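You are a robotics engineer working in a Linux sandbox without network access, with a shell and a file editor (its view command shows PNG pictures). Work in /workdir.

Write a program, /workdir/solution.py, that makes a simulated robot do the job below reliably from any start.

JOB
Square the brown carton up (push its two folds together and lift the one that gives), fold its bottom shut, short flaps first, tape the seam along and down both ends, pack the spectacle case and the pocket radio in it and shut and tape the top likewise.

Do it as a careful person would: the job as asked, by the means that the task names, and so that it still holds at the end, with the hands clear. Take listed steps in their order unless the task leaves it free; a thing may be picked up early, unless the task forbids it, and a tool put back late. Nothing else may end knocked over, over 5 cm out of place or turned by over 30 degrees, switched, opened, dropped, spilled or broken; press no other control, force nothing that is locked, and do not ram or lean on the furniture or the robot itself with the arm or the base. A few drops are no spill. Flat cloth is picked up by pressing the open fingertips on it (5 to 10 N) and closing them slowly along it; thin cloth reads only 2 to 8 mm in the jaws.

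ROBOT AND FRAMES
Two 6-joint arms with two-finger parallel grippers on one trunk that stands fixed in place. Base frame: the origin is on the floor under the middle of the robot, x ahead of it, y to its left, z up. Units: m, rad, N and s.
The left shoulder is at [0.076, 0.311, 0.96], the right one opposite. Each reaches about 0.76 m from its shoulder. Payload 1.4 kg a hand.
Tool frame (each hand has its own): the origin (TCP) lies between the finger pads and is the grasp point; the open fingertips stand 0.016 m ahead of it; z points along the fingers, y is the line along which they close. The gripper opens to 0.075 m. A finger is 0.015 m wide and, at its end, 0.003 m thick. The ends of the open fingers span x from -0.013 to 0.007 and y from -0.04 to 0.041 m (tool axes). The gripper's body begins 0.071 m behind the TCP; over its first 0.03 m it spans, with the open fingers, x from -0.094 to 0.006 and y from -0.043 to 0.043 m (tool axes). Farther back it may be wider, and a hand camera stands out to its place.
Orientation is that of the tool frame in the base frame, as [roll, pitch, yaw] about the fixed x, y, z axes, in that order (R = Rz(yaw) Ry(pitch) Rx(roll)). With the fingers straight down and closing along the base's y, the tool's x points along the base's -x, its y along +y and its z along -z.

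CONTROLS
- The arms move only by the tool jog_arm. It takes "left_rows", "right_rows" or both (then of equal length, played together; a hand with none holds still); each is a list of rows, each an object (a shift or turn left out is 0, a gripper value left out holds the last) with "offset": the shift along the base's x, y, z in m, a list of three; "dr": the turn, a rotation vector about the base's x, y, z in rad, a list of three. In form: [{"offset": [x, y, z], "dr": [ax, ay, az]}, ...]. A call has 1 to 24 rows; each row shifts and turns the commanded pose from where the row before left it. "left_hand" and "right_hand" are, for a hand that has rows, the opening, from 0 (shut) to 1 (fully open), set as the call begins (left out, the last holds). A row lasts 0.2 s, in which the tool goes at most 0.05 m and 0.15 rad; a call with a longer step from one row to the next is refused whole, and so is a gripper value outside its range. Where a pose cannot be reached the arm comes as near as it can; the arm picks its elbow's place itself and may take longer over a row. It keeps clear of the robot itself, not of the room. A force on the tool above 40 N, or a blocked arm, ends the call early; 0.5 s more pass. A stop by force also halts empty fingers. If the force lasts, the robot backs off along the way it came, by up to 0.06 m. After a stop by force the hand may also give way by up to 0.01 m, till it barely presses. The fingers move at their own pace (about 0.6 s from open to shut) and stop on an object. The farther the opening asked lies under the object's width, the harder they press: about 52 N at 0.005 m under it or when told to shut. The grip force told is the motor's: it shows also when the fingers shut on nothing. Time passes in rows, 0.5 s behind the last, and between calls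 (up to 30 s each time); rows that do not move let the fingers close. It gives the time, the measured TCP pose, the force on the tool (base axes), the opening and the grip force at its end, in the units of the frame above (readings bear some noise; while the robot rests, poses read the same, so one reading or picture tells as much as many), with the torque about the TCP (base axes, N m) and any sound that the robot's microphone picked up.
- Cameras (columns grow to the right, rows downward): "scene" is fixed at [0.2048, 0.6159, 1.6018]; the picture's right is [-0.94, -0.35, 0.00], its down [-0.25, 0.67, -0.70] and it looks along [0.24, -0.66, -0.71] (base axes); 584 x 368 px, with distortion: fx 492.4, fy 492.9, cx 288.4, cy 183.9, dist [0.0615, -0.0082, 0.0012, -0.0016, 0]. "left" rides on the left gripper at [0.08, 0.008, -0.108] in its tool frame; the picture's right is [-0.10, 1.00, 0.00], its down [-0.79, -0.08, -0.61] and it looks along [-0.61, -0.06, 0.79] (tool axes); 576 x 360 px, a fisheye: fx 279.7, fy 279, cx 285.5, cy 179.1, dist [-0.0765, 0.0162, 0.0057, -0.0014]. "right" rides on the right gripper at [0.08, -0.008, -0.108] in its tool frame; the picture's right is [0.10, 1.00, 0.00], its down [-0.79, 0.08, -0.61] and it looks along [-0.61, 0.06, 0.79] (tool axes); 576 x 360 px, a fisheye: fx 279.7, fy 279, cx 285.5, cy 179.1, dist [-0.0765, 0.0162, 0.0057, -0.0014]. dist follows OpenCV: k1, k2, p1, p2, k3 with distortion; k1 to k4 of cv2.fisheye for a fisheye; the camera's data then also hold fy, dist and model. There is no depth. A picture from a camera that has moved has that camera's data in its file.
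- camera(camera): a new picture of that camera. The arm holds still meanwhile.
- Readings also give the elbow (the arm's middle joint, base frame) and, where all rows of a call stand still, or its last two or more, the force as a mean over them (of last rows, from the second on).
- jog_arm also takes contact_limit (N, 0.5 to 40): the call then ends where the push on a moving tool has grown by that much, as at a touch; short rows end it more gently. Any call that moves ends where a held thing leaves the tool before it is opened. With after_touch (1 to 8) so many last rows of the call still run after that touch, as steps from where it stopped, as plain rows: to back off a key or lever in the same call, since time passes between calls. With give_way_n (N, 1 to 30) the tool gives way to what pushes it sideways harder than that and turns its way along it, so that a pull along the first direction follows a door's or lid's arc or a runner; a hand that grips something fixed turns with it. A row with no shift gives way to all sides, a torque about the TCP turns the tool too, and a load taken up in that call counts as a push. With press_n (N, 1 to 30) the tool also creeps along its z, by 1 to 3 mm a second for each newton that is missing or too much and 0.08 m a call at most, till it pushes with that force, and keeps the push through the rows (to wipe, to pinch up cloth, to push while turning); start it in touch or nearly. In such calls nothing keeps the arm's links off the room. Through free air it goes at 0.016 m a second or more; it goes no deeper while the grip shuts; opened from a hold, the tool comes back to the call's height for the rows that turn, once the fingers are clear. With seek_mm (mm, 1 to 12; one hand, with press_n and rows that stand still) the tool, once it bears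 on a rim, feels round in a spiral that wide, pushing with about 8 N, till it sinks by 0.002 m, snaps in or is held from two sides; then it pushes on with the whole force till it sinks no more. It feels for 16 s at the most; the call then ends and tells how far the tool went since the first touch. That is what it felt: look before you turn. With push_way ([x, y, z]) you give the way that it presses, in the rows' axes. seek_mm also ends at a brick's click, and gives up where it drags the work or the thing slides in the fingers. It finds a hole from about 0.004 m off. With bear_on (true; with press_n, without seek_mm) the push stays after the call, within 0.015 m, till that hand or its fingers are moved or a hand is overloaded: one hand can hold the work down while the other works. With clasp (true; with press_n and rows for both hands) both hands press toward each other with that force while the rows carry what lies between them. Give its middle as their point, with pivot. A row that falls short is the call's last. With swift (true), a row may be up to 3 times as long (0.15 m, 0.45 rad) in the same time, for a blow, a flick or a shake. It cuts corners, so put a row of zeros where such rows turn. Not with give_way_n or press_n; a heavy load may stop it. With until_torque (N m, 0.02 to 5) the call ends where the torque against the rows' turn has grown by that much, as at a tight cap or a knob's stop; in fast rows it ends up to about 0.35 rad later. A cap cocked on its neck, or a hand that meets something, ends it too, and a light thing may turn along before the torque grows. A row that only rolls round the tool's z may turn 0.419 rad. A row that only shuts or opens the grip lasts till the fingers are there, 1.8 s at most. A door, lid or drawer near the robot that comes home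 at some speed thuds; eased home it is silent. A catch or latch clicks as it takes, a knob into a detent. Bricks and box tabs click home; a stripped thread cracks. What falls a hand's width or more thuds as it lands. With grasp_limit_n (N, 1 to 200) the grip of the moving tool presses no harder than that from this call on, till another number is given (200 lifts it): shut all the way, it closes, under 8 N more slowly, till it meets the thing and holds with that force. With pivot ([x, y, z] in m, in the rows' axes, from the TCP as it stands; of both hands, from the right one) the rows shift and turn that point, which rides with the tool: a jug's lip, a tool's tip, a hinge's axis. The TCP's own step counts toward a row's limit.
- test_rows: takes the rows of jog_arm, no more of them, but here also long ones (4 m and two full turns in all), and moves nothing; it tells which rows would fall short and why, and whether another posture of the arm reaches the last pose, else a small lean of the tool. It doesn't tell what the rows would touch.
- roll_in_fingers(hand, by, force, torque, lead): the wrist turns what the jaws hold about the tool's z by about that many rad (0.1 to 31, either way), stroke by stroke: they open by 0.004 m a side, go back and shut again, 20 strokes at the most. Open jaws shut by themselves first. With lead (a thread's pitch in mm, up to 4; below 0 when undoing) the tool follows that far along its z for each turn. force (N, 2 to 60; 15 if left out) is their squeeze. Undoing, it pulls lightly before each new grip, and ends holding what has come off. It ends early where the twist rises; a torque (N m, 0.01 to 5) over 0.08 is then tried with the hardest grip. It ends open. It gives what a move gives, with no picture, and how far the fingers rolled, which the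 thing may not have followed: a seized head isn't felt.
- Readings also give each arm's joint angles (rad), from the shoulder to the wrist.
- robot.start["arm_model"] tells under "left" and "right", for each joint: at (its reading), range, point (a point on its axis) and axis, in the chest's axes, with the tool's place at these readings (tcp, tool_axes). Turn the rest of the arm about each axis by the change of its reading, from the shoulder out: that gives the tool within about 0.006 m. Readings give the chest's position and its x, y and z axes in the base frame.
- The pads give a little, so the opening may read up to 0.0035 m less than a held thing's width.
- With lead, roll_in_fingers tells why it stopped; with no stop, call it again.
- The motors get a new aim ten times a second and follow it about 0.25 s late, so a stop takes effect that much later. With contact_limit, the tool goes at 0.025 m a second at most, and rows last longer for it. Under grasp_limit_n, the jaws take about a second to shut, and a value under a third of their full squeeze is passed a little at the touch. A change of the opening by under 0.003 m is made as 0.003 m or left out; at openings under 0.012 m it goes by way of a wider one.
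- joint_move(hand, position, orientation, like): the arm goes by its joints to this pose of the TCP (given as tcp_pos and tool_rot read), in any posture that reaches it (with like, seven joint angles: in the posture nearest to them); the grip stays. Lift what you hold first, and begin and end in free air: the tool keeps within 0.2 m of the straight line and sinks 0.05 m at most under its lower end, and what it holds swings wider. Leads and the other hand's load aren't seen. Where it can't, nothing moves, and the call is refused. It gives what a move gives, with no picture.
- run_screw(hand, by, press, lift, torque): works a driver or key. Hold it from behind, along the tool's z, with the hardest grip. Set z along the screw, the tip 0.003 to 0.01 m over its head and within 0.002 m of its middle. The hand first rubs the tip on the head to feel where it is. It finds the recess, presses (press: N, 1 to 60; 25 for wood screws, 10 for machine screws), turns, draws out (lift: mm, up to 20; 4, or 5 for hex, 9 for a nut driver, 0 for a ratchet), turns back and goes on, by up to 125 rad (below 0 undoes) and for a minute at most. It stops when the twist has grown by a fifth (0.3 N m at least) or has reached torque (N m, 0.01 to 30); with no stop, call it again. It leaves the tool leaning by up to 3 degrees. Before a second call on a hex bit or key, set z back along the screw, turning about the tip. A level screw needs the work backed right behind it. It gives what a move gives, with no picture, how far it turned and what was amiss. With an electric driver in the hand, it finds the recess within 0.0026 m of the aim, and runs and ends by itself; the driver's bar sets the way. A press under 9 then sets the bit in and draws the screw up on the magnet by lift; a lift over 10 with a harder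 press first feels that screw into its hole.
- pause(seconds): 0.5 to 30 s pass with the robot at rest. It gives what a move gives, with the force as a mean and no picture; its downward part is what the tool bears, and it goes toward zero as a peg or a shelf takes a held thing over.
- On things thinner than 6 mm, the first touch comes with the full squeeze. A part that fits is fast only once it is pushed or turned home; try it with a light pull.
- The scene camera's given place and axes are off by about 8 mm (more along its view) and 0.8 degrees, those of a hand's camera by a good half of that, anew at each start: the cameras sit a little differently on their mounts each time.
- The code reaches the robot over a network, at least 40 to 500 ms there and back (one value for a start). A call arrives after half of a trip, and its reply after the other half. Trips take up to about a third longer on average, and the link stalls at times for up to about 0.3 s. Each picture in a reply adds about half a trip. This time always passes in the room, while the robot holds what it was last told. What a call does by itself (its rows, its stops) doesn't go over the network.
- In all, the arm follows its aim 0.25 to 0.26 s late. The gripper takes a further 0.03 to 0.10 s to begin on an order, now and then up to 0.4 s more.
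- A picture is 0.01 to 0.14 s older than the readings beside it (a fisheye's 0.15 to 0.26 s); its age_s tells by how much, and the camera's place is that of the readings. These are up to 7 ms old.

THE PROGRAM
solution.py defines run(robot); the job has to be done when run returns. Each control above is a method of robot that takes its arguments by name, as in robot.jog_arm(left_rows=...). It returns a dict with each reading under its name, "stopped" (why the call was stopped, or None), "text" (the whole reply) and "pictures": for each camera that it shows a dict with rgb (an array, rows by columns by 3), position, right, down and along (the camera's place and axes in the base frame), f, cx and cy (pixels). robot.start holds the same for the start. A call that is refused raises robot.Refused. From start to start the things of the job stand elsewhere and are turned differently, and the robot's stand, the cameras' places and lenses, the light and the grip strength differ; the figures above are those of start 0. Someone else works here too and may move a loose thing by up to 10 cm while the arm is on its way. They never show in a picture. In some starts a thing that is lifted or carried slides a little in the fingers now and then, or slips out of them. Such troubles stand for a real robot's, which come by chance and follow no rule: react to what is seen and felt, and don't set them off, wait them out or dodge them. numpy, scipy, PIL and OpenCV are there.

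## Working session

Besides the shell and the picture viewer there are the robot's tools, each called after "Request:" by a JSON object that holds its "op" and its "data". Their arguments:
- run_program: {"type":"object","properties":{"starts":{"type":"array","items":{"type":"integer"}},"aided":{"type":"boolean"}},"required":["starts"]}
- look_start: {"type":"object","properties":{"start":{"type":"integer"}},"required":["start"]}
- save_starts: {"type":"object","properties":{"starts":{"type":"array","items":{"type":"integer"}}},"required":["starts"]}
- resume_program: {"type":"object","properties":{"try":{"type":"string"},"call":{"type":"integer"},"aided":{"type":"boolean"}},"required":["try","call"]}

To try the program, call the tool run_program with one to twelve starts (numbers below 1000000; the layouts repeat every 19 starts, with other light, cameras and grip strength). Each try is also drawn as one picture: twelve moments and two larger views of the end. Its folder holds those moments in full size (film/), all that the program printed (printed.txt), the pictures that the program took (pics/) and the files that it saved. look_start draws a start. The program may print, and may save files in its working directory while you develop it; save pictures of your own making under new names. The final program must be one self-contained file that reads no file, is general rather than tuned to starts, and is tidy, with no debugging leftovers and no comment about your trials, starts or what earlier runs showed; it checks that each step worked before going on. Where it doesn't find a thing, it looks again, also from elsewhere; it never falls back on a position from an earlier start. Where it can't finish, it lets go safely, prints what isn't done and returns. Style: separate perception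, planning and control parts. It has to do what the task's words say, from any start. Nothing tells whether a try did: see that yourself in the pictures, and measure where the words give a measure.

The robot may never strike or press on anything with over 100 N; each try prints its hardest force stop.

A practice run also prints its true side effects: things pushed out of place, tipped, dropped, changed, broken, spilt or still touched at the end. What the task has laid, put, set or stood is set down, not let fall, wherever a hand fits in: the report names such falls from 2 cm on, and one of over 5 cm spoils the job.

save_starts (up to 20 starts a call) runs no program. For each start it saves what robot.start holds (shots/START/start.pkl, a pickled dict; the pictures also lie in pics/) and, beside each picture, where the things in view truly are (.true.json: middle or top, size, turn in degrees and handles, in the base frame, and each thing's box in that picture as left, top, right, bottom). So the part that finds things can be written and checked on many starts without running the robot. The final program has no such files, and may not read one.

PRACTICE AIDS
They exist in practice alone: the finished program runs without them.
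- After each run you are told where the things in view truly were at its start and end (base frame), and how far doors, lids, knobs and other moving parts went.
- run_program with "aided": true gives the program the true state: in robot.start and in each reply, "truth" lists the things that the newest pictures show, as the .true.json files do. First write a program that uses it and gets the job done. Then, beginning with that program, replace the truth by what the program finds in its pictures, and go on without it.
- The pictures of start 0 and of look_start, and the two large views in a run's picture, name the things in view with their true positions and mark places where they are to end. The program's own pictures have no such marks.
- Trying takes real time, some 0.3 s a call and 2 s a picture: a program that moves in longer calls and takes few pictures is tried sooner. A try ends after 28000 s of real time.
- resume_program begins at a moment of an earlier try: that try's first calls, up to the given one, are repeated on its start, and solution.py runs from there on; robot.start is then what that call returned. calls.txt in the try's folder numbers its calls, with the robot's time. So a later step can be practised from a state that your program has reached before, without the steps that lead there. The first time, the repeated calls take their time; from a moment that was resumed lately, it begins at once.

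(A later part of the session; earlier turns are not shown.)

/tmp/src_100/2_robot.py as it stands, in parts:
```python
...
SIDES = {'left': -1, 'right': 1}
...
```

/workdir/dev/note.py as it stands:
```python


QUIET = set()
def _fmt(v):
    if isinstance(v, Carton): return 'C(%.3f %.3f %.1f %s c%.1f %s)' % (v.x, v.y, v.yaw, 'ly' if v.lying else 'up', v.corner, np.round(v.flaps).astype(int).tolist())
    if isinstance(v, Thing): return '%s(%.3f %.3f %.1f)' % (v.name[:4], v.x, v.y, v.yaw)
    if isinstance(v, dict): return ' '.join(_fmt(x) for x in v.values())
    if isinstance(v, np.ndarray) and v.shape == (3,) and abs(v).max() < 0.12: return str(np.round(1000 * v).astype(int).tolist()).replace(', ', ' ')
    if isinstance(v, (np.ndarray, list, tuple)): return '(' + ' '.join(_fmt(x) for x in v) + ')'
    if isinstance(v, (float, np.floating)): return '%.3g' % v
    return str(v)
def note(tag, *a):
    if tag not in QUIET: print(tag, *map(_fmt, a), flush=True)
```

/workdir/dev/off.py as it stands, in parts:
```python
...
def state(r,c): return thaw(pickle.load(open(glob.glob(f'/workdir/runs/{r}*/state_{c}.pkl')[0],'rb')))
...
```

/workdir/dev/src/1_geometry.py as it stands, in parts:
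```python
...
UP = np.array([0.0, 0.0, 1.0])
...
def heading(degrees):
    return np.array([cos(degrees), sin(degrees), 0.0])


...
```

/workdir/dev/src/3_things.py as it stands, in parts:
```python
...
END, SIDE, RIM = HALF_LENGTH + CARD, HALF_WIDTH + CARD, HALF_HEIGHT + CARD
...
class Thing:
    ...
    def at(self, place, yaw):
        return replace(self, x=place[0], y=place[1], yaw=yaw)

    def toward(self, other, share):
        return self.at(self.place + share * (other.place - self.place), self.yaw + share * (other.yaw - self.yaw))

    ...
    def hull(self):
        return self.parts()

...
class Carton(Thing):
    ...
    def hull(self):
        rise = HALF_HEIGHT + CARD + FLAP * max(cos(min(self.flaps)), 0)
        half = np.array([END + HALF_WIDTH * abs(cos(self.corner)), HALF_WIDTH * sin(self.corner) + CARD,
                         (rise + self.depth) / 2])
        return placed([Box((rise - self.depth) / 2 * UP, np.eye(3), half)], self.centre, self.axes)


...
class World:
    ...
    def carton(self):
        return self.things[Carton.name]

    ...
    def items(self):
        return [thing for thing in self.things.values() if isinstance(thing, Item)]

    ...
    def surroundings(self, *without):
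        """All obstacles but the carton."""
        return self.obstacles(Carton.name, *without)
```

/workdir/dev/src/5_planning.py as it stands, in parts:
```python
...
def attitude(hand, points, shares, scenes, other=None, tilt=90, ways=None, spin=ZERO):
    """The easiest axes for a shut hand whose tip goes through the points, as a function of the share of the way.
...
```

```bash
cd /workdir/dev/src; sed -n 1,330p 5_planning.py
```

```text
# ======================================================================================================================
# Planning
# ======================================================================================================================
@dataclass(frozen=True, eq=False)
class Aim:
    """The tool's point `at` (in its own frame) is to be at `point`, pushing with `force`."""
    point: np.ndarray
    axes: np.ndarray
    force: np.ndarray = field(default_factory=ZERO.copy)
    at: np.ndarray = field(default_factory=TIP.copy)

    def pose(self):
        return self.point - self.axes @ self.at, self.axes

    def moved(self, shift, force=ZERO):
        return Aim(self.point + shift, self.axes, force, self.at)

    def bearable(self, hand, most):
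        """The aim with no more force than a command that leads by `most` gives; a longer lead counts as a block."""
        arm = ARMS[hand]
        q = arm.solve(*self.pose())[0]
        lead = norm(arm.pose(q + arm.lead(q, self.at, self.force))[0] - arm.pose(q)[0])
        return self.moved(ZERO, self.force * most / max(lead, most))


def poses_of(aims):
    return tuple(map(np.array, zip(*(aim.pose() for aim in aims))))


def room(spheres, boxes, other=None):
    """The free distance round each sphere: to the table, the robot's body, the boxes and the other arm's spheres."""
    centres = spheres[..., :3]
    free = np.minimum(centres[..., 2] - TABLE, box_distance(centres, boxes + BODY))
    if other is not None:
        free = np.minimum(free, sphere_distance(centres, other) - np.minimum(1.5 * spheres[..., 3], 0.025))
    return free - spheres[..., 3]


def route(arm, start, goal, shape, boxes, other):
    """Joint angles to pass through on the way to the goal, or None. Near its ends the way may be as tight as they."""
    levers = np.array([0.45, 0.45, 0.35, 0.2, 0.2, 0.08])
    steps = np.linspace(0, 1, 17)[:, None]
    rng = np.random.default_rng(0)

    def far(a, b):
        return norm((a - b) * levers)

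    def free(q):
        return room(arm.spheres(q, shape), boxes, other).min(-1)

    at_start, at_goal = free(start) - 0.002, free(goal) - 0.002

    def clear(q):
        need = np.minimum(0.03, np.minimum(at_start + 0.15 * far(q, start), at_goal + 0.15 * far(q, goal)))
        return (free(q) >= need) & (arm.solve(*arm.pose(q))[1] > 0)

    def joined(a, b):
        return clear(a[..., None, :] + (b - a)[..., None, :] * steps[1:-1]).all(-1)

    if joined(start, goal):
        return [goal]
    firsts = seconds = np.empty((0, 6))
    for spread in (0.2, 0.35, 0.5, 0.6, 0.8, 0.8):
        vias = start + (goal - start) * rng.random((200, 1)) + spread * rng.normal(size=(200, 6))
        vias = np.clip(vias, arm.LOW + 0.1, arm.HIGH - 0.1)
        vias = vias[clear(vias)]
        out, home = joined(start, vias), joined(goal, vias)
        if (out & home).any():
            vias = vias[out & home]
            return [vias[np.argmin(far(vias, start) + far(vias, goal))], goal]
        firsts, seconds = np.vstack([firsts, vias[out]]), np.vstack([seconds, vias[home]])
        if len(firsts) and len(seconds):
            length = far(firsts, start)[:, None] + far(firsts[:, None], seconds) + far(seconds, goal)
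            i, j = np.unravel_index(np.argsort(length, axis=None)[:120], length.shape)
            good = np.flatnonzero(joined(firsts[i], seconds[j]))
            if len(good):
                return [firsts[i[good[0]]], seconds[j[good[0]]], goal]
    return None


def way_out(hand, tcp, axes, shape, boxes, other):
    """The shift that gets a hand clear of what it touches: back along its fingers and up, unless that is barred."""
    arm, liked = ARMS[hand], unit(0.7 * UP - axes[:, 2])

    def score(ways):
        q, margin = arm.solve(tcp + unit(ways)[:, None] * np.array([[0.015], [0.035], [0.06]]), axes)
        free = np.minimum(room(arm.spheres(q, shape), boxes, other).min(-1), 0.025)
        return free.mean(-1) / 0.01 + np.minimum(10 * margin.min(-1), 1) + unit(ways) @ liked

    return 0.06 * unit(maximise(score, liked, [0.6] * 3, 48, 4)[1])


def viewpoint(hand, target, wanted, boxes, other):
    """An aim from which the hand's camera has the target in the free part of its picture, near the wanted place."""
    arm, place, shape = ARMS[hand], camera_mount(hand)[0], hand_spheres(OPEN)

    def poses(p):
        eye = wanted + p[:, :3]
        facing = frame(target - eye, unit(arm.base - target) * [1, 1, 0] - 0.5 * UP)
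        axes = facing @ about(2, p[:, 3]) @ about(1, 0.3 + p[:, 4])
        return eye - axes @ place, axes

    def score(p):
        q, margin = arm.solve(*poses(p))
        free = room(arm.spheres(q, shape), boxes, other).min(-1)
        off = 2 * norm(p[:, :3]) + 0.05 * np.abs(p[:, 3]) + 6 * p[:, 4] ** 2
        return np.minimum(margin / 0.1, 2) + np.minimum(free / 0.045, 1) - off

    tcp, axes = poses(maximise(score, np.zeros(5), [0.05, 0.05, 0.05, 0.5, 0.06])[1][None])
    return Aim(tcp[0], axes[0], at=ZERO)


def ease(hand, tcp, axes, scenes, shape, other=None):
    """How easily a hand takes a row of poses, each among its own boxes: 1 is ample, below 0 it cannot."""
    q, margin = ARMS[hand].solve(tcp, axes)
    spheres = ARMS[hand].spheres(q, shape)
    free = np.stack([room(spheres[..., k, :, :], boxes, other) for k, boxes in enumerate(scenes)], -2)
    from_tips = np.r_[norm((shape[:, :3] - TIP) * [1, 0, 1]), np.ones(len(Arm.LINK_RADII))]
    return np.minimum(np.minimum(margin / 0.35, (free / np.minimum(0.25 * from_tips, 0.02)).min(-1)), 1.2)


def overall(eases):
    return eases.min(-1) + 0.1 * eases.mean(-1)


ATTITUDES = np.array([tool(yaw, tilt, roll) for yaw in range(0, 360, 20) for tilt in (10, 28, 46, 64, 80)
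                      for roll in range(0, 360, 30)])


def purchase(axes, ways):
    """How well shut fingertips hold on surfaces in these directions: 1 with a flank, below 0 with their smooth end."""
    flank, end = ((ways * axes[..., k]).sum(-1) for k in (1, 2))
    return (np.degrees(np.arctan2(np.abs(flank), end)) - 33) / 10


def attitude(hand, points, shares, scenes, other=None, tilt=90, ways=None, spin=ZERO):
    """The easiest axes for a shut hand whose tip goes through the points, as a function of the share of the way.

    The fingers are at most `tilt` from pointing down and, if they can, keep a hold on surfaces in the directions
    `ways`. On its way the hand turns by about the rotation vector `spin`. Also gives how easy it is.
    """
    points, shape = np.array(points), hand_spheres(0)

    def rate(axes):
        eases = ease(hand, points - axes @ TIP, axes, scenes, shape, other)
        easy = overall(eases - 3 * np.maximum(cos(tilt) + axes[..., 2, 2], 0))
        return easy if ways is None else easy + np.clip(np.minimum(purchase(axes, ways).min(-1), 2 * easy), 0, 1)

    def varied(seed, p, shares):
        turn = (p[..., None, 3:] + spin / 2) * (2 * np.clip(shares, 0, 1)[:, None] - 1)
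        return turned(turn) @ turned(p[..., None, :3]) @ seed

    tried = varied(ATTITUDES[:, None], np.zeros(6), shares)
    reached = np.argsort(-ARMS[hand].solve(points - tried @ TIP, tried)[1].min(-1))[:300]
    seeds, scores, best = ATTITUDES[reached], rate(tried[reached]), []
    for _ in range(3):
        seed = seeds[np.argmax(scores)]
        scores[(seeds * seed).sum((1, 2)) > 2.2] = -np.inf
        best.append((*maximise(lambda p: rate(varied(seed, p, shares)) - (0.15 + 0.7 * norm(spin)) * norm(p[:, 3:]),
                               np.zeros(6), [0.2] * 3 + [0.12] * 3), seed))
    score, p, seed = max(best, key=lambda found: found[0])
    note('attitude', hand, score, np.degrees(2 * p[3:] + spin), '' if ways is None else purchase(varied(seed, p, shares), ways).min())
    return (lambda share: varied(seed, p, [share])[0]), score


def footing(carton, world):
    """How well a carton is placed: 1 if it is well on the table and clear of the other things, below 0 if it is not."""
    hull = carton.hull()[0]
    support = 0.06 if carton.lying or carton.shut else np.abs(hull.axes[0]) @ hull.half - 0.025
    inside = carton.x - world.front - support
    return min(inside, *(plan_distance(hull, box) for box in world.surroundings() + world.reserved)) / 0.018


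def best_place(thing, rate, start, spread, content=0.0):
    """The thing at the best-rated place round an x, y and yaw; it stays if that gains less than `content`."""
    score, best = maximise(lambda rows: np.array([rate(thing.at(row, row[2])) for row in rows]), start, spread, 40, 6)
    note('place', rate.__qualname__.split('.')[0], score, best, rate(thing))
    return thing if rate(thing) > score - content else thing.at(best, best[2])


class Squaring:
    """The aims that raise the walls of a lying carton.

    The left fingertips stand on the table just off its left fold; the right ones push it up to them by its other fold.
    """
    TIP_CORNERS = lattice((-0.013, 0.007), (-0.003, 0.003), 0.016)
    PRISING_ATTITUDES = ((30, 28, 15), (50, 25, 10), (65, 22, 0))

    def __init__(self, carton, prising_attitude=PRISING_ATTITUDES[0]):
        self.carton, self.along, self.prising_attitude = carton, carton.along, np.array(prising_attitude)
        self.left_fold = carton.place + TABLE * UP - (self.half_span(carton.corner) + 0.013) * self.along
        for self.left_swing in (10, -8, -18):
            if ARMS['left'].solve(*self.backing(0).pose())[1] > 0.4:
                break
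        for self.right_swing in (0, 10, 20, 30):
            if ARMS['right'].solve(*self.ramping(12, 0.042).pose())[1] > 0.25:
                break

    @staticmethod
    def half_span(corner):
        return HALF_LENGTH + HALF_WIDTH * cos(corner)

    def right_fold(self, corner):
        return self.left_fold + 2 * self.half_span(corner) * self.along + 2 * HALF_WIDTH * sin(corner) * UP

    def raised(self, corner):
        """The carton with its left fold where it is and its walls at another angle."""
        place = self.left_fold + self.half_span(corner) * self.along
        return replace(self.carton.at(place, self.carton.yaw), corner=corner)

    def nudge(self, point, side, swing, tilt, lean, force):
        """The tips' lowest corner is at the point's height and their leading corner over it."""
        axes = tool(self.carton.yaw + 90 - side * swing, tilt) @ about(0, np.radians(side * lean))
        corners = self.TIP_CORNERS @ axes.T
        leading = corners[np.argmax(corners @ (side * self.along + 0.3 * UP))]
        return Aim(point - [leading[0], leading[1], corners[:, 2].min()] + axes @ TIP, axes, force)

    def backing(self, corner, off=0.0, up=0.0, force=ZERO):
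        point = self.left_fold - off * self.along + up * UP
        return self.nudge(point, 1, self.left_swing, 5, np.interp(corner, [20, 90], [33, 42]), force)

    def prising(self, corner, off=0.0, up=0.002, force=ZERO):
        """The tips' corner on the right fold, low enough for a push toward the left fold to lift it."""
        share = np.clip((corner - 15) / 30, 0, 1)
        point = self.right_fold(corner) + off * self.along + (up - 0.005 * min(1, corner / 10)) * UP
        return self.nudge(point, -1, *((1 - share) * self.prising_attitude + share * np.array([0, 32, 42])), force)

    def ramping(self, corner, off=0.0, up=0.0, force=ZERO):
        """The sloping back of the shut fingers against the raised right fold, their tips clear of the table."""
        lean, back = np.interp(corner, [12, 95, 125], [28, 0, -5]), heading(self.carton.yaw - self.right_swing)
        axes = frame(-UP * cos(lean) - back * sin(lean) + (0.3 + self.right_swing / 150) * self.carton.across, back)
        point = self.right_fold(corner) + (off + 0.002) * self.along + (2 * CARD + up) * UP
        point[2] = max(point[2], TABLE + 0.032)
        return Aim(point, axes, force, np.array([-0.031, 0, -0.001]))

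    def postures(self, hand):
        """A hand's joint angles at some stations of the work, and how far they are from its limits."""
        if hand == 'left':
            return ARMS[hand].solve(*poses_of([self.backing(0, 0.008), self.backing(90)]))
        aims = [self.prising(0, 0.034), self.prising(14, 0.035), self.ramping(12, 0.04)]
        return ARMS[hand].solve(*poses_of(aims + [self.ramping(corner) for corner in (50, 90, 135)]))

    def ease(self, boxes):
        worst = np.inf
        for hand in HANDS:
            q, margin = self.postures(hand)
            spheres = ARMS[hand].spheres(q, hand_spheres(0))
            free = box_distance(spheres[..., :3], boxes + BODY) - spheres[..., 3]
            worst = min(worst, margin.min() / 0.25, free.min() / 0.015)
        return min(worst, 1) + (self.left_swing - self.right_swing) / 300


def squaring_place(world):
    """The nearest place at which the flat carton is easily squared and stood up, even if it lies a little off."""
    carton, boxes = world.carton, world.surroundings()
    standing = folding_place(Carton(0, 0, 0, lying=False), world)

    def rate(there):
        squarings = [Squaring(there.at(there.place + [0.006 * way, 0, 0], there.yaw - 2.5 * way)) for way in (-1, 1)]
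        upending = Upending(Squaring(there).raised(90), standing).ease(np.array([Upending.PINCH]), boxes, 3)[0]
        eases = [squaring.ease(boxes) for squaring in squarings]
        return min(*eases, footing(there, world) + 0.3, upending + 0.1, 0.9) - 0.8 * there.apart(carton)

    return best_place(carton, rate, [0.47, np.clip(carton.y, -0.2, -0.12), -97], [0.03, 0.03, 8], 0.2)


def pinching(centre, axes, wall, angle, slant, side, reach):
    """The TCP and the tool's axes for fingers astride a long flap of a carton with that middle and those axes.

    The fingers slant to the right in the flap's plane; they are `side` along the flap and `reach` from its hinge.
    """
    out = OUTWARD[wall][1]
    flap = about(0, np.radians(out * angle))
    point = np.stack(np.broadcast_arrays(side, out * CARD / 2, reach), -1)
    own = [0, out * HALF_WIDTH, HALF_HEIGHT] + np.einsum('...ij,...j->...i', flap, point)
    return centre + own @ axes.T, axes @ flap @ about(1, np.radians(180 - slant))


class Upending:
    """How the left hand stands a lying carton up: by its upper flap, about its far lower edge, just above the table.

    A pinch is given by the fingers' slant in the flap's plane, their place along the flap and the flap's first bend.
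    """
    GAP, BACK, REACH, PINCH = 0.044, 0.055, 0.053, (56, -0.01, 17)

    def __init__(self, carton, target, pinch=None):
        self.carton, self.target, self.pinch = carton, target, pinch

    def pose(self, share):
        """The carton's middle and axes."""
        carton, target = self.carton, self.target
        start, end = carton.place + carton.depth * carton.across, target.place - SIDE * target.across
        moved = np.interp(share, [0.1, 0.75], [0, 1])
        edge = start + moved * (end - start) + (TABLE + np.interp(share, [0, 0.1, 0.8, 1], [0, 0.018, 0.018, 0])) * UP
        axes = yawed(carton.toward(target, moved).yaw) @ about(0, np.radians(np.interp(share, [0.03, 0.9], [90, 0])))
        return edge + axes @ [0, SIDE, carton.depth], axes

    def tool_pose(self, share, back, pinch):
        """The TCP and the tool's axes for rows of pinches; the bend also makes up for the carton's sag on the way.

        Before the pinch, at a share below 0, the open fingers are on either side of the unbent flap.
        """
        slant, side, bend = np.moveaxis(np.clip(pinch, (0, -0.05, 0), (75, 0.05, 18)), -1, 0)
        bend = bend * np.interp(share, [0, 0.3], [1, 0]) + np.interp(share, [0, 0.3, 0.85, 1], [0, 6, 8, 0])
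        bent, straighter = (pinching(*self.pose(share), FAR, -angle, slant, side - back / 2, self.REACH + back)
                            for angle in (bend, 0.3 * bend))
        return (straighter if share < 0 else bent)[0], bent[1]

    def aim(self, share, back=0.0, force=ZERO):
        return Aim(*self.tool_pose(share, back, self.pinch), force, ZERO)

    def astride(self, back):
        return self.aim(-1, back)

    def ease(self, pinches, boxes, count=None):
        """How easy each of the pinches is, over the whole way or its first stations."""
        stations = ((-1, self.BACK), (0, 0), (0.3, 0), (0.6, 0), (0.85, 0), (1, 0), (1, 0.06))[:count]
        parts = [part for number, part in enumerate(self.carton.own_parts()) if number not in (3 * FAR, 3 * FAR + 1)]
        scenes = [boxes + placed(parts, *self.pose(share)) for share, _ in stations]
        tcp, axes = (np.stack(part, 1) for part in zip(*(self.tool_pose(*at, pinches) for at in stations)))
        return overall(np.minimum(ease('left', tcp, axes, scenes, hand_spheres(self.GAP)), 1))

    def choose_pinch(self, boxes):
        self.pinch = maximise(lambda pinches: self.ease(pinches, boxes) - np.abs(pinches) @ [0, 4, 0.01],
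                              self.PINCH, (10, 0.015, 5), 40, 5)[1]
        note('upending', self.ease(self.pinch[None], boxes)[0], self.pinch * [1, 1000, 1])
        return self


def upending_place(carton, world, target):
```

```bash
cd /workdir/dev/src; sed -n 1,264p 6_control.py
```

```text
# ======================================================================================================================
# Control
# ======================================================================================================================
class Arms:
    """Drives the soft arms. Their commands lead the aims by what the wanted force, the load and friction take."""
    MOST_BIAS, MOST_LEAD = np.array([0.04, 0.04, 0.04, 0.1, 0.1, 0.1]), 0.115

    def __init__(self, robot, calibration):
        self.robot, self.calibration, self.reading = robot, calibration, robot.start
        self.command = {hand: read_pose(self.reading, hand) for hand in HANDS}
        self.aim = {hand: Aim(*self.pose(hand), at=ZERO) for hand in HANDS}
        self.bias = {hand: np.zeros(6) for hand in HANDS}
        self.load = {hand: None for hand in HANDS}
        self.sounds = ''

    def pose(self, hand):
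        offsets, shift = self.calibration.offsets(hand)
        tcp, axes = ARMS[hand].pose(read_joints(self.reading, hand) + offsets)
        return tcp + shift, axes

    def point(self, hand, at=TIP):
        tcp, axes = self.pose(hand)
        return tcp + axes @ at

    def joints(self, hand):
        return ARMS[hand].solve(*self.pose(hand))[0]

    def gap(self, hand):
        return self.reading[hand + '_finger_gap']

    def grips(self, hand, kind):
        """Whether the fingers are as far apart as such a thing is wide, or a little more if it sits askew."""
        return -0.006 < self.gap(hand) - kind.width < 0.2 * kind.width + 0.002

    def shape(self, hand, gap=0.0):
        """Spheres round the hand and what it carries, in the tool frame."""
        return self.load[hand].shape() if self.load[hand] else hand_spheres(max(gap, self.gap(hand)))

    def spheres(self, hand):
        return ARMS[hand].spheres(self.joints(hand), self.shape(hand))

    def held(self, hand):
        return self.load[hand].held(*self.pose(hand))

    def call(self, control, **arguments):
        try:
            reply = getattr(self.robot, control)(**arguments)
        except self.robot.Refused as refusal:
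            raise Trouble(f'the robot refused a call: {refusal}') from None
        if 'left_tcp_pos' in reply:
            self.reading = reply
        self.sounds += str(reply.get('heard', ''))
        return reply

    def wait(self, seconds):
        self.call('pause', seconds=seconds)

    def relax(self, hand):
        """Makes the pose that the hand is in its command."""
        self.command[hand] = read_pose(self.reading, hand)
        self.call('joint_move', hand=hand, position=list(self.reading[hand + '_tcp_pos']),
                  orientation=list(self.reading[hand + '_tool_rot']), like=list(self.reading[hand + '_joint angles']))

    def follow(self, paths, step, **options):
        """Takes the commands of the hands through their lists of poses, in rows of at most `step`."""
        rows = {hand: [] for hand in paths}
        last = {hand: self.command[hand] for hand in paths}
        for poses in zip(*paths.values()):
            moves = [(to[0] - at[0], turn_between(at[1], to[1])) for at, to in zip(last.values(), poses)]
            count = int(max(max(norm(shift) / step, norm(turn) / 0.145) for shift, turn in moves)) + 1
            for hand, (shift, turn) in zip(paths, moves):
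                rows[hand] += [{'offset': (shift / count).tolist(), 'dr': (turn / count).tolist()}] * count
            last = dict(zip(paths, poses))
        for first in range(0, max(map(len, rows.values())), 24):
            reply = self.call('jog_arm', **{hand + '_rows': rows[hand][first:first + 24] for hand in rows}, **options)
            if reply['stopped']:
                self.command = {hand: read_pose(self.reading, hand) for hand in HANDS}
                raise Trouble(reply['stopped'])
            if any('out of reach' in key for key in reply):
                for hand in paths:
                    self.relax(hand)
                raise Trouble('a pose was out of reach')
        self.command.update(last)

    def lead(self, hand, aim):
        """The command that brings the tool to an aim."""
        arm, load = ARMS[hand], self.load[hand]
        offsets, shift = self.calibration.offsets(hand)
        q = arm.solve(*aim.moved(-shift).pose())[0]
        ahead = self.bias[hand] - offsets + arm.lead(q, aim.at, aim.bearable(hand, self.MOST_LEAD).force)
        if load:
            ahead = ahead + arm.lead(q, load.in_tool(load.kind.MASS_CENTRE), load.kind.WEIGHT * UP)
        return arm.pose(np.clip(q + ahead, arm.LOW + 0.01, arm.HIGH - 0.01))

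    def send(self, aims, step=0.02, **options):
        """Moves each hand through its list of aims. Gives how far each is off its last aim."""
        self.aim.update({hand: path[-1] for hand, path in aims.items()})
        self.follow({hand: [self.lead(hand, aim) for aim in path] for hand, path in aims.items()}, step, **options)
        return {hand: self.point(hand, path[-1].at) - path[-1].point for hand, path in aims.items()}

    def learn(self, hand, excused=ZERO):
        """Takes most of the hand's error into its commands, but for the part that is due to what it touches."""
        wanted = ARMS[hand].solve(*self.aim[hand].moved(excused).pose())[0]
        self.bias[hand] = np.clip(self.bias[hand] + 0.7 * (wanted - self.joints(hand)), -self.MOST_BIAS, self.MOST_BIAS)

    def sweep(self, aims_at, values, step=0.02):
        """Moves the hands through the aims that a function gives them for each of the values."""
        stations = [aims_at(value) for value in values]
        return self.send({hand: [aims[hand] for aims in stations] for hand in stations[0]}, step)

    def track(self, aims_at, values, step=0.02, feel=ZERO):
        """Sweeps and learns; in the direction `feel` the hands' places are left to what they touch."""
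        errors = self.sweep(aims_at, values, step)
        for hand, error in errors.items():
            self.learn(hand, feel * (error @ feel))
        return errors

    def reach(self, aims, step=0.02, within=0.003):
        """Goes straight to one aim for each hand, in free air, and trims."""
        for _ in range(3):
            errors = self.track(lambda _: aims, range(2), step)
            if max(norm(error) for error in errors.values()) < within:
                break

    def grip(self, hand, gap, rows=5, **options):
        self.follow({hand: [self.command[hand]] * rows}, 0.01, **{hand + '_hand': gap / OPEN}, **options)

    def travel(self, hand, aim, boxes, gap=None):
        """Goes to an aim round the boxes and the other arm, slowly where they are near. The fingers go to `gap`."""
        arm, here, shape, other = ARMS[hand], self.joints(hand), self.shape(hand, gap or 0.0), self.spheres(OTHER[hand])
        goal, margin = arm.solve(*aim.pose())
        way = route(arm, here, goal, shape, boxes, other)
        if margin < 0 or way is None:
            raise Trouble(f'the {hand} hand finds no way to {aim.point.round(2)}')
        joints = np.vstack([np.linspace(first, last, 150) for first, last in zip([here, *way], way)])
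        tcp, axes = arm.pose(joints)
        moves = np.maximum(norm(np.diff(tcp, axis=0)), 0.3 * norm(turn_between(axes[:-1], axes[1:])))
        free = room(arm.spheres(joints[1:], shape), boxes, other).min(-1)
        rows = np.cumsum(moves / np.clip(0.55 * free, 0.014, 0.037))
        path = [Aim(tcp[k], axes[k], at=ZERO) for k in np.searchsorted(rows, np.arange(1, rows[-1]))]
        self.bias[hand] = np.zeros(6)
        self.send({hand: path + [aim]}, 0.048, **({} if gap is None else {hand + '_hand': gap / OPEN}))


class Roller:
    """Runs the tape gun's roller over a carton by feel. `felt` is how far the carton has proved to be off its place."""

    def __init__(self, arms, seam):
        self.arms, self.seam, self.felt, self.error = arms, seam, ZERO, ZERO

    def roll(self, *stations, feel=ZERO, step=0.01, heed=0.008):
        """Rolls through the stations, feeling for the carton in the direction `feel`. Gives the sounds on the way."""
        def aims_at(station):
            aim = self.seam.rolling(*station)
            return {'right': aim.moved(self.felt, aim.force)}

        self.arms.sounds = ''
        self.error = self.arms.track(aims_at, stations * (2 if len(stations) == 1 else 1), step, feel)['right']
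        self.felt = np.clip(self.felt + feel * np.clip(self.error @ feel, -heed, heed), -0.025, 0.025)
        note('roll', stations[-1], self.error @ self.seam.carton.axes, self.felt @ self.seam.carton.axes, np.degrees(turn_between(self.seam.rolling(*stations[-1]).axes, self.arms.pose('right')[1]) @ self.seam.carton.axes).round(), (self.arms.reading['right_force'] @ self.seam.carton.axes).round(), self.arms.sounds)
        if norm(self.error) > 0.045:
            raise Trouble('the roller has left its way')
        return self.arms.sounds

    def roll_each(self, stations, **options):
        return ''.join(self.roll(station, **options) for station in stations)


class Eyes:
    """Takes the pictures and keeps the world up to date with them."""

    def __init__(self, arms, world):
        self.arms, self.world, self.calibration, self.tints = arms, world, arms.calibration, {}

    def view(self, name, picture, reading):
        joints = {hand: read_joints(reading, hand) for hand in HANDS}
        shapes = {hand: hand_spheres(reading[hand + '_finger_gap']) for hand in HANDS}
        robot = np.vstack([ARMS[hand].spheres(joints[hand], shapes[hand]) for hand in HANDS])
        view = View(name, picture, joints.get(name), robot, self.tints.get(name))
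        self.tints[name] = view.tint
        return self.calibration.correct(view)

    def shoot(self, names=HANDS + ('scene',)):
        self.arms.wait(0.5)
        return [self.view(name, self.arms.call('camera', camera=name)['pictures'][name], self.arms.reading)
                for name in names]

    def first_views(self):
        """New views and those from the start; the open fingers in them tell where the hands' cameras sit."""
        start = self.arms.robot.start
        views = self.shoot()
        views += [self.view(name, picture, start) for name, picture in start['pictures'].items()]
        for hand in HANDS:
            self.calibration.mount[hand] = mount_shift(hand, [view for view in views if view.name == hand])
        return [self.calibration.correct(view) for view in views]

    def survey(self, views):
        """Looks for all things anywhere on the table. Tells whether those of the job were found."""
        things = [search(views, Carton(0.48, -0.2, -90, corner=2), (0.2, 0.35, 90))[0],
                  search(views, Gun(0.48, -0.45, 0), (0.2, 0.45, 180))[0]]
        for view in views:
            if view.name in HANDS:
                align(view, things)
        sightings = self.calibration.fit(views, things, [], (14, 10, 7, 5, 3, 3))
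        self.calibration.learn(sightings[0])
        things = [sighting.thing for sighting in sightings]
        views = [self.calibration.correct(view) for view in views]
        radio = search(views, Radio(0.48, 0.15, 0), (0.2, 0.3, 90))[0]
        things += [radio, search(views, Case(radio.x, radio.y, radio.yaw), (0.2, 0.2, 90))[0]]
        sightings = self.calibration.fit(views, things, [])
        self.calibration.learn(sightings[0])
        carton, gun, radio, case = (sighting.thing for sighting in sightings)
        tray = search(views, Tray(*(radio.place + case.place)[:2] / 2, case.yaw), (0.06, 0.06, 30))[0]
        leaflet = search(views, Leaflet(0.7, -0.15, -90), (0.18, 0.3, 40))[0]
        carton = carton.at(carton.place, wrap(carton.yaw + 90, 180) - 90)
        for thing in (carton, gun.at(gun.place, wrap(gun.yaw)), radio, case, tray, leaflet):
            self.world.put(thing)
        self.world.front = table_edge(views, np.array([0.05, -0.5, 0]), heading(0), 0.6 * heading(90))[0]
        corner = np.array([self.world.front + 0.02, tray.y + 0.62, 0])
        self.world.left = table_edge(views, corner, heading(-90), 0.15 * heading(0))[1]
        note('survey', [s.agreement for s in sightings], self.world.things, self.world.front, self.world.left)
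        return all(sighting.agreement > 0.42 for sighting in sightings)

    def sighting(self, views, guess, screens, spread=None):
        """Fits a thing to the views, after a search within a spread if one is given."""
        views = [self.calibration.correct(view) for view in views]
        guess = search(views, guess, spread, screens)[0] if spread else guess
        return self.calibration.fit(views, [guess], screens, (20, 14, 9, 6, 4, 3))[0]

    def locate(self, name, views, wary=False):
        """Fits a thing where it should be, else near there, in each state that it may be in. Tells if it was found.

        It takes more proof that the thing has another side up; in a wary look also that it is elsewhere.
        """
        def credit(sighting):
            return sighting.worth + 0.06 * (sighting.thing.axes[2] @ expected.axes[2] > 0.7)

        expected, screens, found = self.world.things[name], self.world.surroundings(name), []
        screens += self.world.carton.parts() if name != Carton.name else []
        screens += [box for hand in HANDS if self.arms.load[hand] for box in self.arms.held(hand).parts()]
        states = (expected, *self.world.otherwise[name])
        for guesses, spread in ((states, None), (dict.fromkeys([*states, *expected.fallen()]), expected.roaming)):
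            found += [self.sighting(views, guess, screens, spread) for guess in guesses]
            best = max(found, key=credit)
            note('locate', name, found[-len(guesses):])
            if best.worth > 0.78:
                break
        if best.worth < (0.72 if wary and best.thing.apart(expected) >= 0.02 else 0.55):
            return False
        self.calibration.learn(best)
        self.world.put(best.thing)
        return True

    def locate_load(self, hand, views):
        """Finds how a thing sits in the fingers. Tells whether it was seen."""
        reaches = (30, 20, 14, 9, 6, 4, 3)
        held, agreement, _, _ = self.calibration.fit(views, [self.arms.held(hand)], self.world.obstacles(), reaches)[0]
        tcp, axes = self.arms.pose(hand)
        note('load', agreement, (tcp - held.centre) @ held.axes - self.arms.load[hand].point, np.degrees(turn_between(held.axes.T @ axes, self.arms.load[hand].axes)))
        if agreement > 0.5:
            self.arms.load[hand] = Grasp(held.kind, (tcp - held.centre) @ held.axes, held.axes.T @ axes)
        return agreement > 0.5
```

```bash
cd /workdir; for d in runs/09[5-9]* runs/10[0-4]*; do echo -n "$(basename $d | sed 's/_start/:/')="; grep -o ' c=[0-9]*' $d/detail.txt | tail -1 | tr -d ' c=\n'; echo -n ' '; done; echo; for r in 104_start65 104_start61; do echo $r; grep -E '^STEP|look.* c=' runs/$r/detail.txt | sed -E 's/.*(#[0-9]+) look.*(c=[0-9]+) (b:[^ ]*).*/\1 \2 \3/' | tr '\n' ';' | cut -c1-900; echo; done
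```

```text
095:20=90 095:21=90 095:22=90 095:28=90 095:35=90 095:64=90 096:38=90 096:42=90 096:43=90 096:53=90 096:67=91 096:83=90 097:83= 098:83= 099:83=87 100:44=90 100:46=7 100:49=90 100:50=90 100:51=90 100:52=87 100:55=90 100:56=87 101:46=89 102:51= 103:39=90 103:40=90 103:41=90 103:47=90 103:54=90 103:75=90 104:57=90 104:58=90 104:59=90 104:60=90 104:61=87 104:62=90 104:63=90 104:65=88 
104_start65
STEP finding the things;STEP making room;STEP squaring the carton up;#12 c=2 b:0/-0/0/0;#28 c=2 b:0/-/0/0;#34 c=2 b:0/-0/0/0;#46 c=11 b:-0/-0/0/0;#52 c=11 b:-0/-0/0/0;#67 c=90 b:-0/-0/0/0;STEP standing it bottom up;#74 c=90 b:-0/-0/0/0;#91 c=87 b:-0/-0/0/0;STEP folding the bottom shut;#98 c=87 b:-0/-0/0/0;#125 c=87 b:103/104/-2/-1;#145 c=87 b:98/94/-2/34;#163 c=87 b:98/94/33/34;#169 c=87 b:98/94/33/34;#184 c=87 b:98/94/33/34;#191 c=87 b:98/94/33/34;#207 c=87 b:98/94/52/52;STEP laying the tape gun ready;STEP taping the bottom;#262 c=87 b:98/94/52/52;#318 c=88 b:98/94/90/90;#324 c=88 b:98/94/90/90;STEP turning the carton over;#331 c=88 b:98/94/90/90;#338 c=88 b:98/94/90/90;

104_start61
STEP finding the things;STEP making room;STEP squaring the carton up;#40 c=2 b:0/-/0/0;#51 c=2 b:0/-/0/0;#57 c=2 b:0/-0/0/0;#70 c=11 b:0/-0/0/0;#76 c=11 b:0/-0/0/0;#91 c=89 b:0/-0/0/0;STEP standing it bottom up;#98 c=89 b:0/-0/0/0;#115 c=88 b:0/-0/0/-0;STEP folding the bottom shut;#122 c=88 b:0/-0/0/-0;#148 c=87 b:106/106/-2/-2;#168 c=87 b:98/96/-1/34;#186 c=87 b:97/96/34/34;#192 c=87 b:97/96/34/34;#206 c=87 b:97/96/34/34;#213 c=87 b:97/96/34/34;#229 c=87 b:97/96/52/51;STEP laying the tape gun ready;STEP taping the bottom;#277 c=87 b:97/96/52/51;#335 c=88 b:97/96/90/90;STEP turning the carton over;#341 c=88 b:97/96/90/90;#358 c=88 b:97/96/90/90;#364 c=88 b:97/-/90/90;#383 c=87 b:96/-/90/90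;STEP standing it on its bottom;#391 c=87 b:96/95/90/90;#408 c=87 b:94/93/90/90;STEP packing the spectacle case;#427 c=87 b:94/93/90/90;STEP packing the pocket radio;#458 c=87 b:90/90/90/90;STEP folding
grep: runs/097_start83/detail.txt: No such file or directory
grep: runs/098_start83/detail.txt: No such file or directory
grep: runs/102_start51/detail.txt: No such file or directory
```

```bash
cd /workdir; cat > /tmp/t.py <<'E'
exec(open('/workdir/dev/off.py').read())
S = state('104_start65', 324); W = S['job']['world']; c0 = W.carton
note = lambda *a: None
def scores(start, target, lengthwise):
    def way(carton, share):
        there = carton.toward(target, share)
        return there.centre - 0.015 * UP, there.yaw - 90 * lengthwise, there.hull()
    apart = SIDE if lengthwise else END
    shares, offs = (0, 0, 0.25, 0.5, 0.75, 1, 1), (0.035, 0.005, 0.005, 0.005, 0.005, 0.005, 0.035)
    scenes = [way(start, s)[2] + W.surroundings() for s in shares]
    along = np.array([heading(way(start, s)[1]) for s in shares])
    out = []
    for hand, side in SIDES.items():
        pts = [way(start, s)[0] + side * (apart + o) * a for s, o, a in zip(shares, offs, along)]
        out.append(attitude(hand, pts, shares, scenes, ways=-side * along, spin=np.radians(target.yaw - start.yaw) * UP)[1])
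    return '%5.2f %5.2f' % tuple(out)
T = c0.at([0.429, -0.12], -78)
t = time.time()
for yaw in (-15, -20, -25, -30, -35, -40):
    s = c0.at(c0.place, yaw)
    print(yaw, 'end', scores(s, T, False), '| end half', scores(s, s.toward(T, .4), False), '| long', scores(s, T.at(T.place, min(-45, yaw - 15)), True))
print((time.time() - t) / 18)
E
python /tmp/t.py
```

```text
-15 end  1.60 -0.66 | end half  2.32 -0.62 | long  2.32  2.32
-20 end  1.82 -0.38 | end half  2.32 -0.32 | long  2.32  2.32
-25 end  2.01 -0.26 | end half  2.32 -0.17 | long  2.32  2.32
-30 end  2.22  0.64 | end half  2.32  0.49 | long  2.32  2.32
-35 end  2.32  0.89 | end half  2.32  1.22 | long  2.32  2.32
-40 end  2.32  1.37 | end half  2.32  1.54 | long  2.32  2.32
1.09922276602851
```

```bash
cd /workdir; for d in runs/096* runs/100* runs/10[34]*; do echo -n "$(basename $d | sed 's/_start/:/') "; grep -E '^STEP|look.* c=' $d/detail.txt | sed -E 's/.*look.*c=([0-9]+).*/\1/; s/^STEP.*/|/' | tr '\n' ' ' | sed -E 's/^.*\| (2 )+//; s/ \|/|/g; s/\| /|/g' | cut -c1-100; echo; done | grep -v '^$'
```

```text
096:38 10 10 89|89 87|87 87 87 87 87 87 87 87||87 87|87 87 87 87|87 87|87|87|87 87 87 87 90 90 90 90 90|90 
096:42 10 10 90|90 88|88 87 87 87 87 87 87 87||87 87|87 87 87 87|87 87|87|87|87 87 87 87 90 90 90 90 90|90 
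096:43 10 10 89|89 87|87 87 87 87 87 87 87 87||87 87|87 87 87 87|87 87|87|87|87 87 87 87 90 90 90 90 90|90 
096:53 10 10 89|89 88|88 87 87 87 87 87 87 87||87 87|87 87 87 87|87 87|87|87|87 87 87 87 90 90 90 90 90|90 
096:67 10 10 90|90 87|87 88 87 87 87 87 87 87||87 87|87 87 87 87|87 87|87|87|87 87 87 87 91 91 91 91 91|91 
096:83 12 12 89|89 88|88 87 87 87 87 87 87 87||87 87|87 87 87 87|87 87|87 87 87 87 87 87 87|87 87 87|88 88 
100:44 11 11 89|89 88|88 87 88 88 88 87 87 87||87 88|88 88 88 87|87 87|87|87|87 87 87 87 90 90 90 90 90|90 
100:46 7 7 7 7 7 7 
100:49 11 11 90|90 88|88 87 87 87 87 87 87 87||87 88|88 88 88 87|87 87|87|87|87 87 87 87 90 90 90 90 90|90 
100:50 10 10 90|90 88|88 88 87 87 87 87 87 87||87 87|87 87 87 87|87 87|87|87|87 87 87 87 90 90 90 90 90|90 
100:51 10 10 89|89 88|88 87 87 87 87 87 87 87 87 87||87 87|87 87 87 87|87 87|87|87|87 87 87 87 90 90 90 90 
100:52 10 10 89|89 88|88 87 88 88 88 87 87 87||87 87|87 87 87 87|87 87|87|87|87 87 87 87 87 87 87 87 87|87 
100:55 10 10 89|89 87|87 88 87 87 87 87 87 87||87 87|87 87 87 87|87 87|87|87|87 87 87 87 90 90 90 90 90|90 
100:56 11 11 89|89 88|88 87 87 87 87 87 87 87||87 87 87 87 87|87 87 87 87|87 87 87 87 
103:39 10 10 89|89 88|88 87 87 87 87 87 87 87||87 87 87|87 87 87 87|87 87|87|87|87 87 87 87 90 90 90 90 90|
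103:40 10 10 89|89 87|87 87 87 88 88 88 88 87||87 87|87 87 87 87|87 87|87|87|87 87 87 87 90 90 90 90 90|90 
103:41 10 10 89|89 88|88 87 87 88 88 87 87 87||87 87 87|87 87 87 87|87 87|87 87|87|87 87 87 87 90 90 90 90 
103:47 12 12 90|90 88|88 87 87 88 88 87 87 87||87 87|87 87 87 87|87 87|87|87|87 87 87 87 90 90 90 90 90|90 
103:54 9 9 89|89 87|87 87 87 87 87 87 87 87||87 87|87 87 87 87|87 87|87|88|88 88 88 92 90 90 90 90 90|90 90
103:75 10 10 89|89 88|88 87 87 87 87 87 87 87||87 87|87 87 87 87|87 87|87|87|87 87 87 87 90 90 90 90 90|90 
104:57 9 9 88|88 87|87 87 88 88 88 87 87 87||87 88 88 87 87 87 87 87|87 87 87 87|87 87|87|87|87 87 87 87 90
104:58 10 10 89|89 87|87 87 87 88 88 87 87 87||87 87|87 87 87 87|87 87|87|87|87 87 87 87 90 90 90 90 90|90 
104:59 10 10 89|89 88|88 87 87 87 87 87 87 87||87 87|87 87 87 87|87 87|87|87|87 87 87 87 90 90 90 90 90|90 
104:60 10 10 89|89 87|87 87 87 87 87 87 87 87||87 87 87|87 87 87 87|87 87|87|87|87 87 87 87 90 90 90 90 90|
104:61 11 11 89|89 88|88 87 87 87 87 87 87 87||87 88|88 88 88 87|87 87|87|87|87 87 87 87 87 87 87 87 87|87 
104:62 10 10 89|89 87|87 87 87 87 87 87 87 87||87 87 87 87 87|87 87 87 87|87 87|87|87|87 87 87 87 90 90 90 
104:63 10 10 89|89 87|87 87 88 87 87 87 87 87||87 87|87 87 87 87|87 87|87|87|87 87 87 87 90 90 90 90 90|90 
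104:65 11 11 90|90 87|87 87 87 87 87 87 87 87||87 88 88|88 88 
```

```bash
cd /workdir; awk '/STEP taping the bottom/,/STEP turning/' runs/104_start57/detail.txt | cut -c1-150 | awk '!/^roll/ || /-0\.1[0-9]/' | head -64; grep -n "class Seam" -A62 dev/src/5_planning.py | sed -n 1,75p
```

```text
STEP taping the bottom
#234 t=424 taping the bottom
place taping_place 0.791 (0.465 -0.108 -30.9) 0.795
  #240 look ok 0.76/5.5 0.76/5.5 tape(0.405 -0.611 34.2) ERR -16 -3 z0.764 y0.2 t0 
gap 0.0218
  #256 look ok 0.76/5.0 0.76/5.0 C(0.464 -0.113 -30.4 up c87.7 [98, 99, 50, 50]) ERR -6 -2 z0.856 y-0.4 t90 c=87 b:97/95/52/51 t:0/-0/1/-
pressing [-3 1 -2]
steadying 0.74 (0.00288 0.0151 -58.7 56.4 60.3)
roll (-0.11 0.012 30 -1 -2) [-3 2 1] [-8 0 -2] (-0 -0 1) (1 -1 -2) rip
roll (-0.131 -0.014 28 0 -1) [5 -6 -1] [-8 0 -2] (-1 -1 -1) (-0 0 -3) 
roll (-0.125 -0.016 28 3 -1) [3 -6 -1] [-4 0 -2] (-1 -1 -1) (-3 -1 -1) rip
roll (-0.125 -0.018 28 4.5 -1) [10 -7 -1] [4 0 -2] (-1 -1 -1) (-3 -0 -3) rip
roll (-0.125 -0.025 28 4.5 -1) [3 2 0] [7 0 -2] [0 0 0] (-4 0 -3) 
roll (-0.125 -0.035 28 4.5 -1) [0 4 1] [7 0 -2] (0 0 1) (-6 0 -3) 
roll (-0.125 -0.045 28 4.5 -1) [0 4 -2] [7 0 -2] (0 0 1) (-4 1 -3) rip
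roll (-0.125 -0.045 36 3.5 -1) [1 -2 -3] [8 0 -2] [0 0 0] (-4 -1 -6) 
roll (-0.125 -0.045 44 3.5 -1) [2 -2 -2] [10 0 -2] [0 0 0] (-4 0 -6) 
roll (-0.125 -0.045 52 3.5 -1) [1 0 -1] [10 0 -2] [0 0 0] (-5 1 -4) snap
  #297 STOP stopped in row 5 (right hand): the arm was blocked; the commanded pose is now the measured one []
#297 TROUBLE ['seal', 'tape', 'cut_tape', 'roll']
  #305 look ok 0.95/5.0,0.89/5.1 C(0.475 -0.117 -27.0 up c88.0 [90, 90, 87, 84]) ERR -6 -2 z0.856 y-0.5 t90 c=88 b:97/95/90/90 t:0/-0/0/0
place taping_place 0.791 (0.465 -0.108 -30.9) 0.448
attitude left 2.32 (0 0 -3.96) 1.1
attitude right 0.261 (-2.34 2.76 -2.72) 3.42
  #322 look ok 0.91/4.2 C(0.473 -0.116 -26.9 up c87.7 [90, 90, 87, 79]) ERR -9 -1 z0.856 y-0.4 t90 c=88 b:97/95/90/90 t:0/-0/0/0
clasp 0 0.113 [4 1 2] [7 8 24]
clasp 0 0.113 [3 1 2] [7 7 24]
clasp 1 0.113 [0 -8 2] [6 5 29]
clasp 1 0.112 [0 -4 1] [6 6 29]
  #337 look ok 0.90/4.2,0.90/4.2 C(0.465 -0.108 -32.3 up c87.8 [90, 90, 88, 80]) ERR -10 -2 z0.856 y-0.7 t90 c=87 b:97/95/90/90 t:0/-0/0/0
  #343 look ok 0.72/6.0 0.71/6.6 tape(0.402 -0.630 37.1) ERR -16 -2 z0.764 y0.1 t0 
gap 0.0218
  #353 STOP None ['rightrow 2 (row 2: joint 4 at its end (1 is at the shoulder); short by 0.016 m and 0.035 rad)']
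#354 TROUBLE ['seal', 'tape', 'sight_gun', 'go', 'travel']
  #360 look ok 0.88/4.4 C(0.465 -0.110 -32.1 up c87.7 [90, 90, 89, 88]) ERR -10 -3 z0.856 y-0.5 t90 c=87 b:97/95/90/90 t:0/-0/0/0
place taping_place 0.791 (0.465 -0.108 -30.9) 0.706
  #371 look ok 0.79/4.7 C(0.466 -0.108 -31.9 up c87.4 [90, 90, 88, 84]) ERR -9 -2 z0.856 y0.1 t90 c=87 b:97/-/90/90 t:0/-0/0/-
pressing [-8 -1 -3]
steadying 0.699 (0.000501 0.0199 -57.5 57.1 62.2)
roll (-0.11 0.012 30 -1 -2) [-5 0 -3] [2 0 -4] (-1 -0 1) (-0 1 -4) rip
roll (-0.131 -0.014 28 0 -1) [9 -5 3] [2 0 -4] (-0 -1 -1) (1 -2 -2) 
roll (-0.125 -0.016 28 3 -1) [8 -8 4] [10 0 -4] (-1 -2 -2) (-3 -1 -1) 
roll (-0.125 -0.018 28 4.5 -1) [9 -4 0] [18 0 -4] (-1 -1 -0) (-4 2 -3) rip
roll (-0.125 -0.025 28 4.5 -1) [2 2 -1] [20 0 -4] (0 1 1) (-5 -0 -2) 
roll (-0.125 -0.035 28 4.5 -1) [0 4 -2] [20 0 -4] (-0 1 1) (-4 -0 -3) rip
roll (-0.125 -0.045 28 4.5 -1) [0 3 0] [19 0 -4] (0 1 0) (-2 -0 -2) 
roll (-0.125 -0.045 36 3.5 -1) [1 -1 -2] [20 0 -4] [0 0 0] (-4 -0 -1) 
roll (-0.125 -0.045 44 3.5 -1) [2 -1 -3] [22 0 -4] [0 0 0] (-2 -0 -6) 
roll (-0.125 -0.045 52 3.5 -1) [1 0 -2] [23 0 -4] [0 0 0] (-4 0 -5) snap
roll (-0.137 -0.045 52) [5 4 9] [23 0 -4] (1 0 -0) (2 2 -6) 
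roll (-0.15 0.05 50) [1 3 4] [23 0 -4] (1 -0 -0) (-0 -0 -6) 
  #431 look ok 0.88/4.4,0.88/4.4 C(0.479 -0.117 -29.1 up c88.1 [90, 90, 83, 71]) ERR -9 -2 z0.856 y-0.1 t90 c=87 b:97/95/90/90 t:0/-0/1/-0
  #437 look ok 0.94/4.2 C(0.479 -0.117 -29.0 up c87.6 [90, 90, 83, 82]) ERR -9 -2 z0.856 y-0.4 t90 c=87 b:97/95/90/90 t:0/-0/1/-
STEP turning the carton over
432:class Seam:
433-    """The way of the tape over a standing carton, from its right end to its left.
434-
435-    A station is the roller's place along the carton and above its top, and the dip of the gun's nose.
436-    """
437-    WALL, OVER, LOW = END + Gun.ROLLER_RADIUS, Gun.ROLLER_RADIUS, -0.045
438-    START = [(0.175, -0.01, 80), (0.155, LOW, 80), (WALL, LOW, 80), (WALL, 0.0, 80), (0.07, OVER, 79)]
439-    MIDDLE = [(0.03, OVER, 52), (-0.02, OVER, 40)]
440-    FINISH = [(-0.07, OVER, 35), (-0.11, OVER, 30), (-WALL, -0.01, 28), (-WALL, LOW, 28), (-WALL, LOW, 56)]
441-    HOLDS = np.array([(0, 0.012, -64, 55, 64), (0, 0.024, -57, 55, 61), (-0.015, 0.031, -58, 58, 74),
442-                      (-0.028, 0.033, -57, 60, 75), (-0.01, 0.031, -52, 58, 61), (-0.026, 0.038, -52, 58, 66),
443-                      (-0.02, 0.036, -50, 58, 60), (-0.028, 0.042, -50, 61, 68), (-0.04, 0.058, -43, 56, 57)])
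444-
445-    def __init__(self, carton, grasp=TAPING):
446-        self.carton, self.along, self.grasp, self.aside = carton, carton.along, grasp, 0.05 * carton.across + 0.02 * UP
447-        self.tilt = np.interp(norm((carton.top - ARMS['left'].base) * [1, 1, 0]) + 0.3 * (carton.top[2] - 0.905),
448-                              [0.58, 0.7], [38, 60])
449-
450-    def rolling(self, along, up, dip, push=0.0, lift=0.0):
451-        gun = frame(-self.carton.across, self.along * cos(dip) - UP * sin(dip))
452-        return Aim(self.carton.top + along * self.along + up * UP, gun @ self.grasp.axes,
453-                   push * self.along + lift * UP, self.grasp.in_tool(Gun.ROLLER))
454-
455-    def pressing(self, up=0.0, force=ZERO):
456-        """The left hand's open fingers on both long flaps."""
457-        return Aim(self.carton.top - 0.025 * self.along + up * UP, tool(self.carton.yaw, self.tilt), force)
458-
459-    def swept(self, stations):
460-        """Spheres round the right arm and the gun at the stations."""
461-        q = ARMS['right'].solve(*poses_of([self.rolling(*station) for station in stations]))[0]
462-        return ARMS['right'].spheres(q, self.grasp.shape()).reshape(-1, 4)
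463-
464-    def ease(self, boxes):
465-        aims = [self.rolling(*station) for station in self.START + self.MIDDLE + self.FINISH]
466-        taping = ease('right', *poses_of(aims), [boxes] * len(aims), self.grasp.shape())
467-        pressing = ease('left', *poses_of([self.pressing(), self.pressing(0.07)]), [boxes] * 2, hand_spheres(0.05),
468-                        self.swept(self.START[:-1]))
469-        return min(taping.min(), pressing.min(), self.steadying_ease(boxes)(self.HOLDS).max() + 0.25)
470-
471-    def steadying_ease(self, boxes):
472-        """A function that rates holds on the top: rows of the tip's place along and across, swing, tilt and roll."""
473-        scenes, shape = [boxes + self.carton.hull()], hand_spheres(0)
474-        stations = ((ZERO, self.swept(self.FINISH)), (self.aside, self.swept(self.START[-1:] + self.MIDDLE)))
475-
476-        def rate(holds):
477-            points, axes = self.holds(holds)
478-            eases = [ease('left', (points + shift - axes @ TIP)[:, None], axes[:, None], scenes, shape, other)
479-                     for shift, other in stations]
480-            return np.minimum(np.min(eases, 0)[:, 0], 0.9) - np.abs(holds[:, :2]) @ [3, 10]
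481-
482-        return rate
483-
484-    def holds(self, holds):
485-        offsets = np.clip(holds[:, :2], [-0.055, 0], [0.055, 0.062])
486-        points = self.carton.top + offsets @ np.array([self.along, self.carton.across]) + 0.002 * UP
487-        return points, tool(self.carton.yaw + holds[:, 2], holds[:, 3], holds[:, 4])
488-
489-    def steadying(self, boxes):
490-        """Where the left fingertips can hold the carton down, near its middle and clear of the tape gun's finish."""
491-        rate = self.steadying_ease(boxes)
492-        best = maximise(rate, self.HOLDS[np.argmax(rate(self.HOLDS))], [0.02, 0.01, 8, 6, 15], 64, 8)[1]
493-        points, axes = self.holds(best[None])
494-        note('steadying', rate(best[None])[0], best)
```

```bash
cd /workdir; cat > solution.py <<'E'
import numpy as np
def show(r):
    print({k: r[k] for k in r if any(s in k for s in ('tcp_pos','tool_rot','force','joint','stopped','elbow'))})
def run(robot):
    show(robot.start)
    robot.camera(camera='scene'); robot.camera(camera='left')
E
sed -n 290,300p runs/104_start57/calls.txt
```

```text
290 536.0 s jog_arm
291 537.5 s jog_arm
292 539.0 s jog_arm
293 540.5 s jog_arm
294 542.3 s jog_arm
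295 544.2 s jog_arm
296 546.1 s jog_arm
297 548.5 s jog_arm
298 550.4 s pause
299 552.2 s jog_arm
300 554.1 s jog_arm
```

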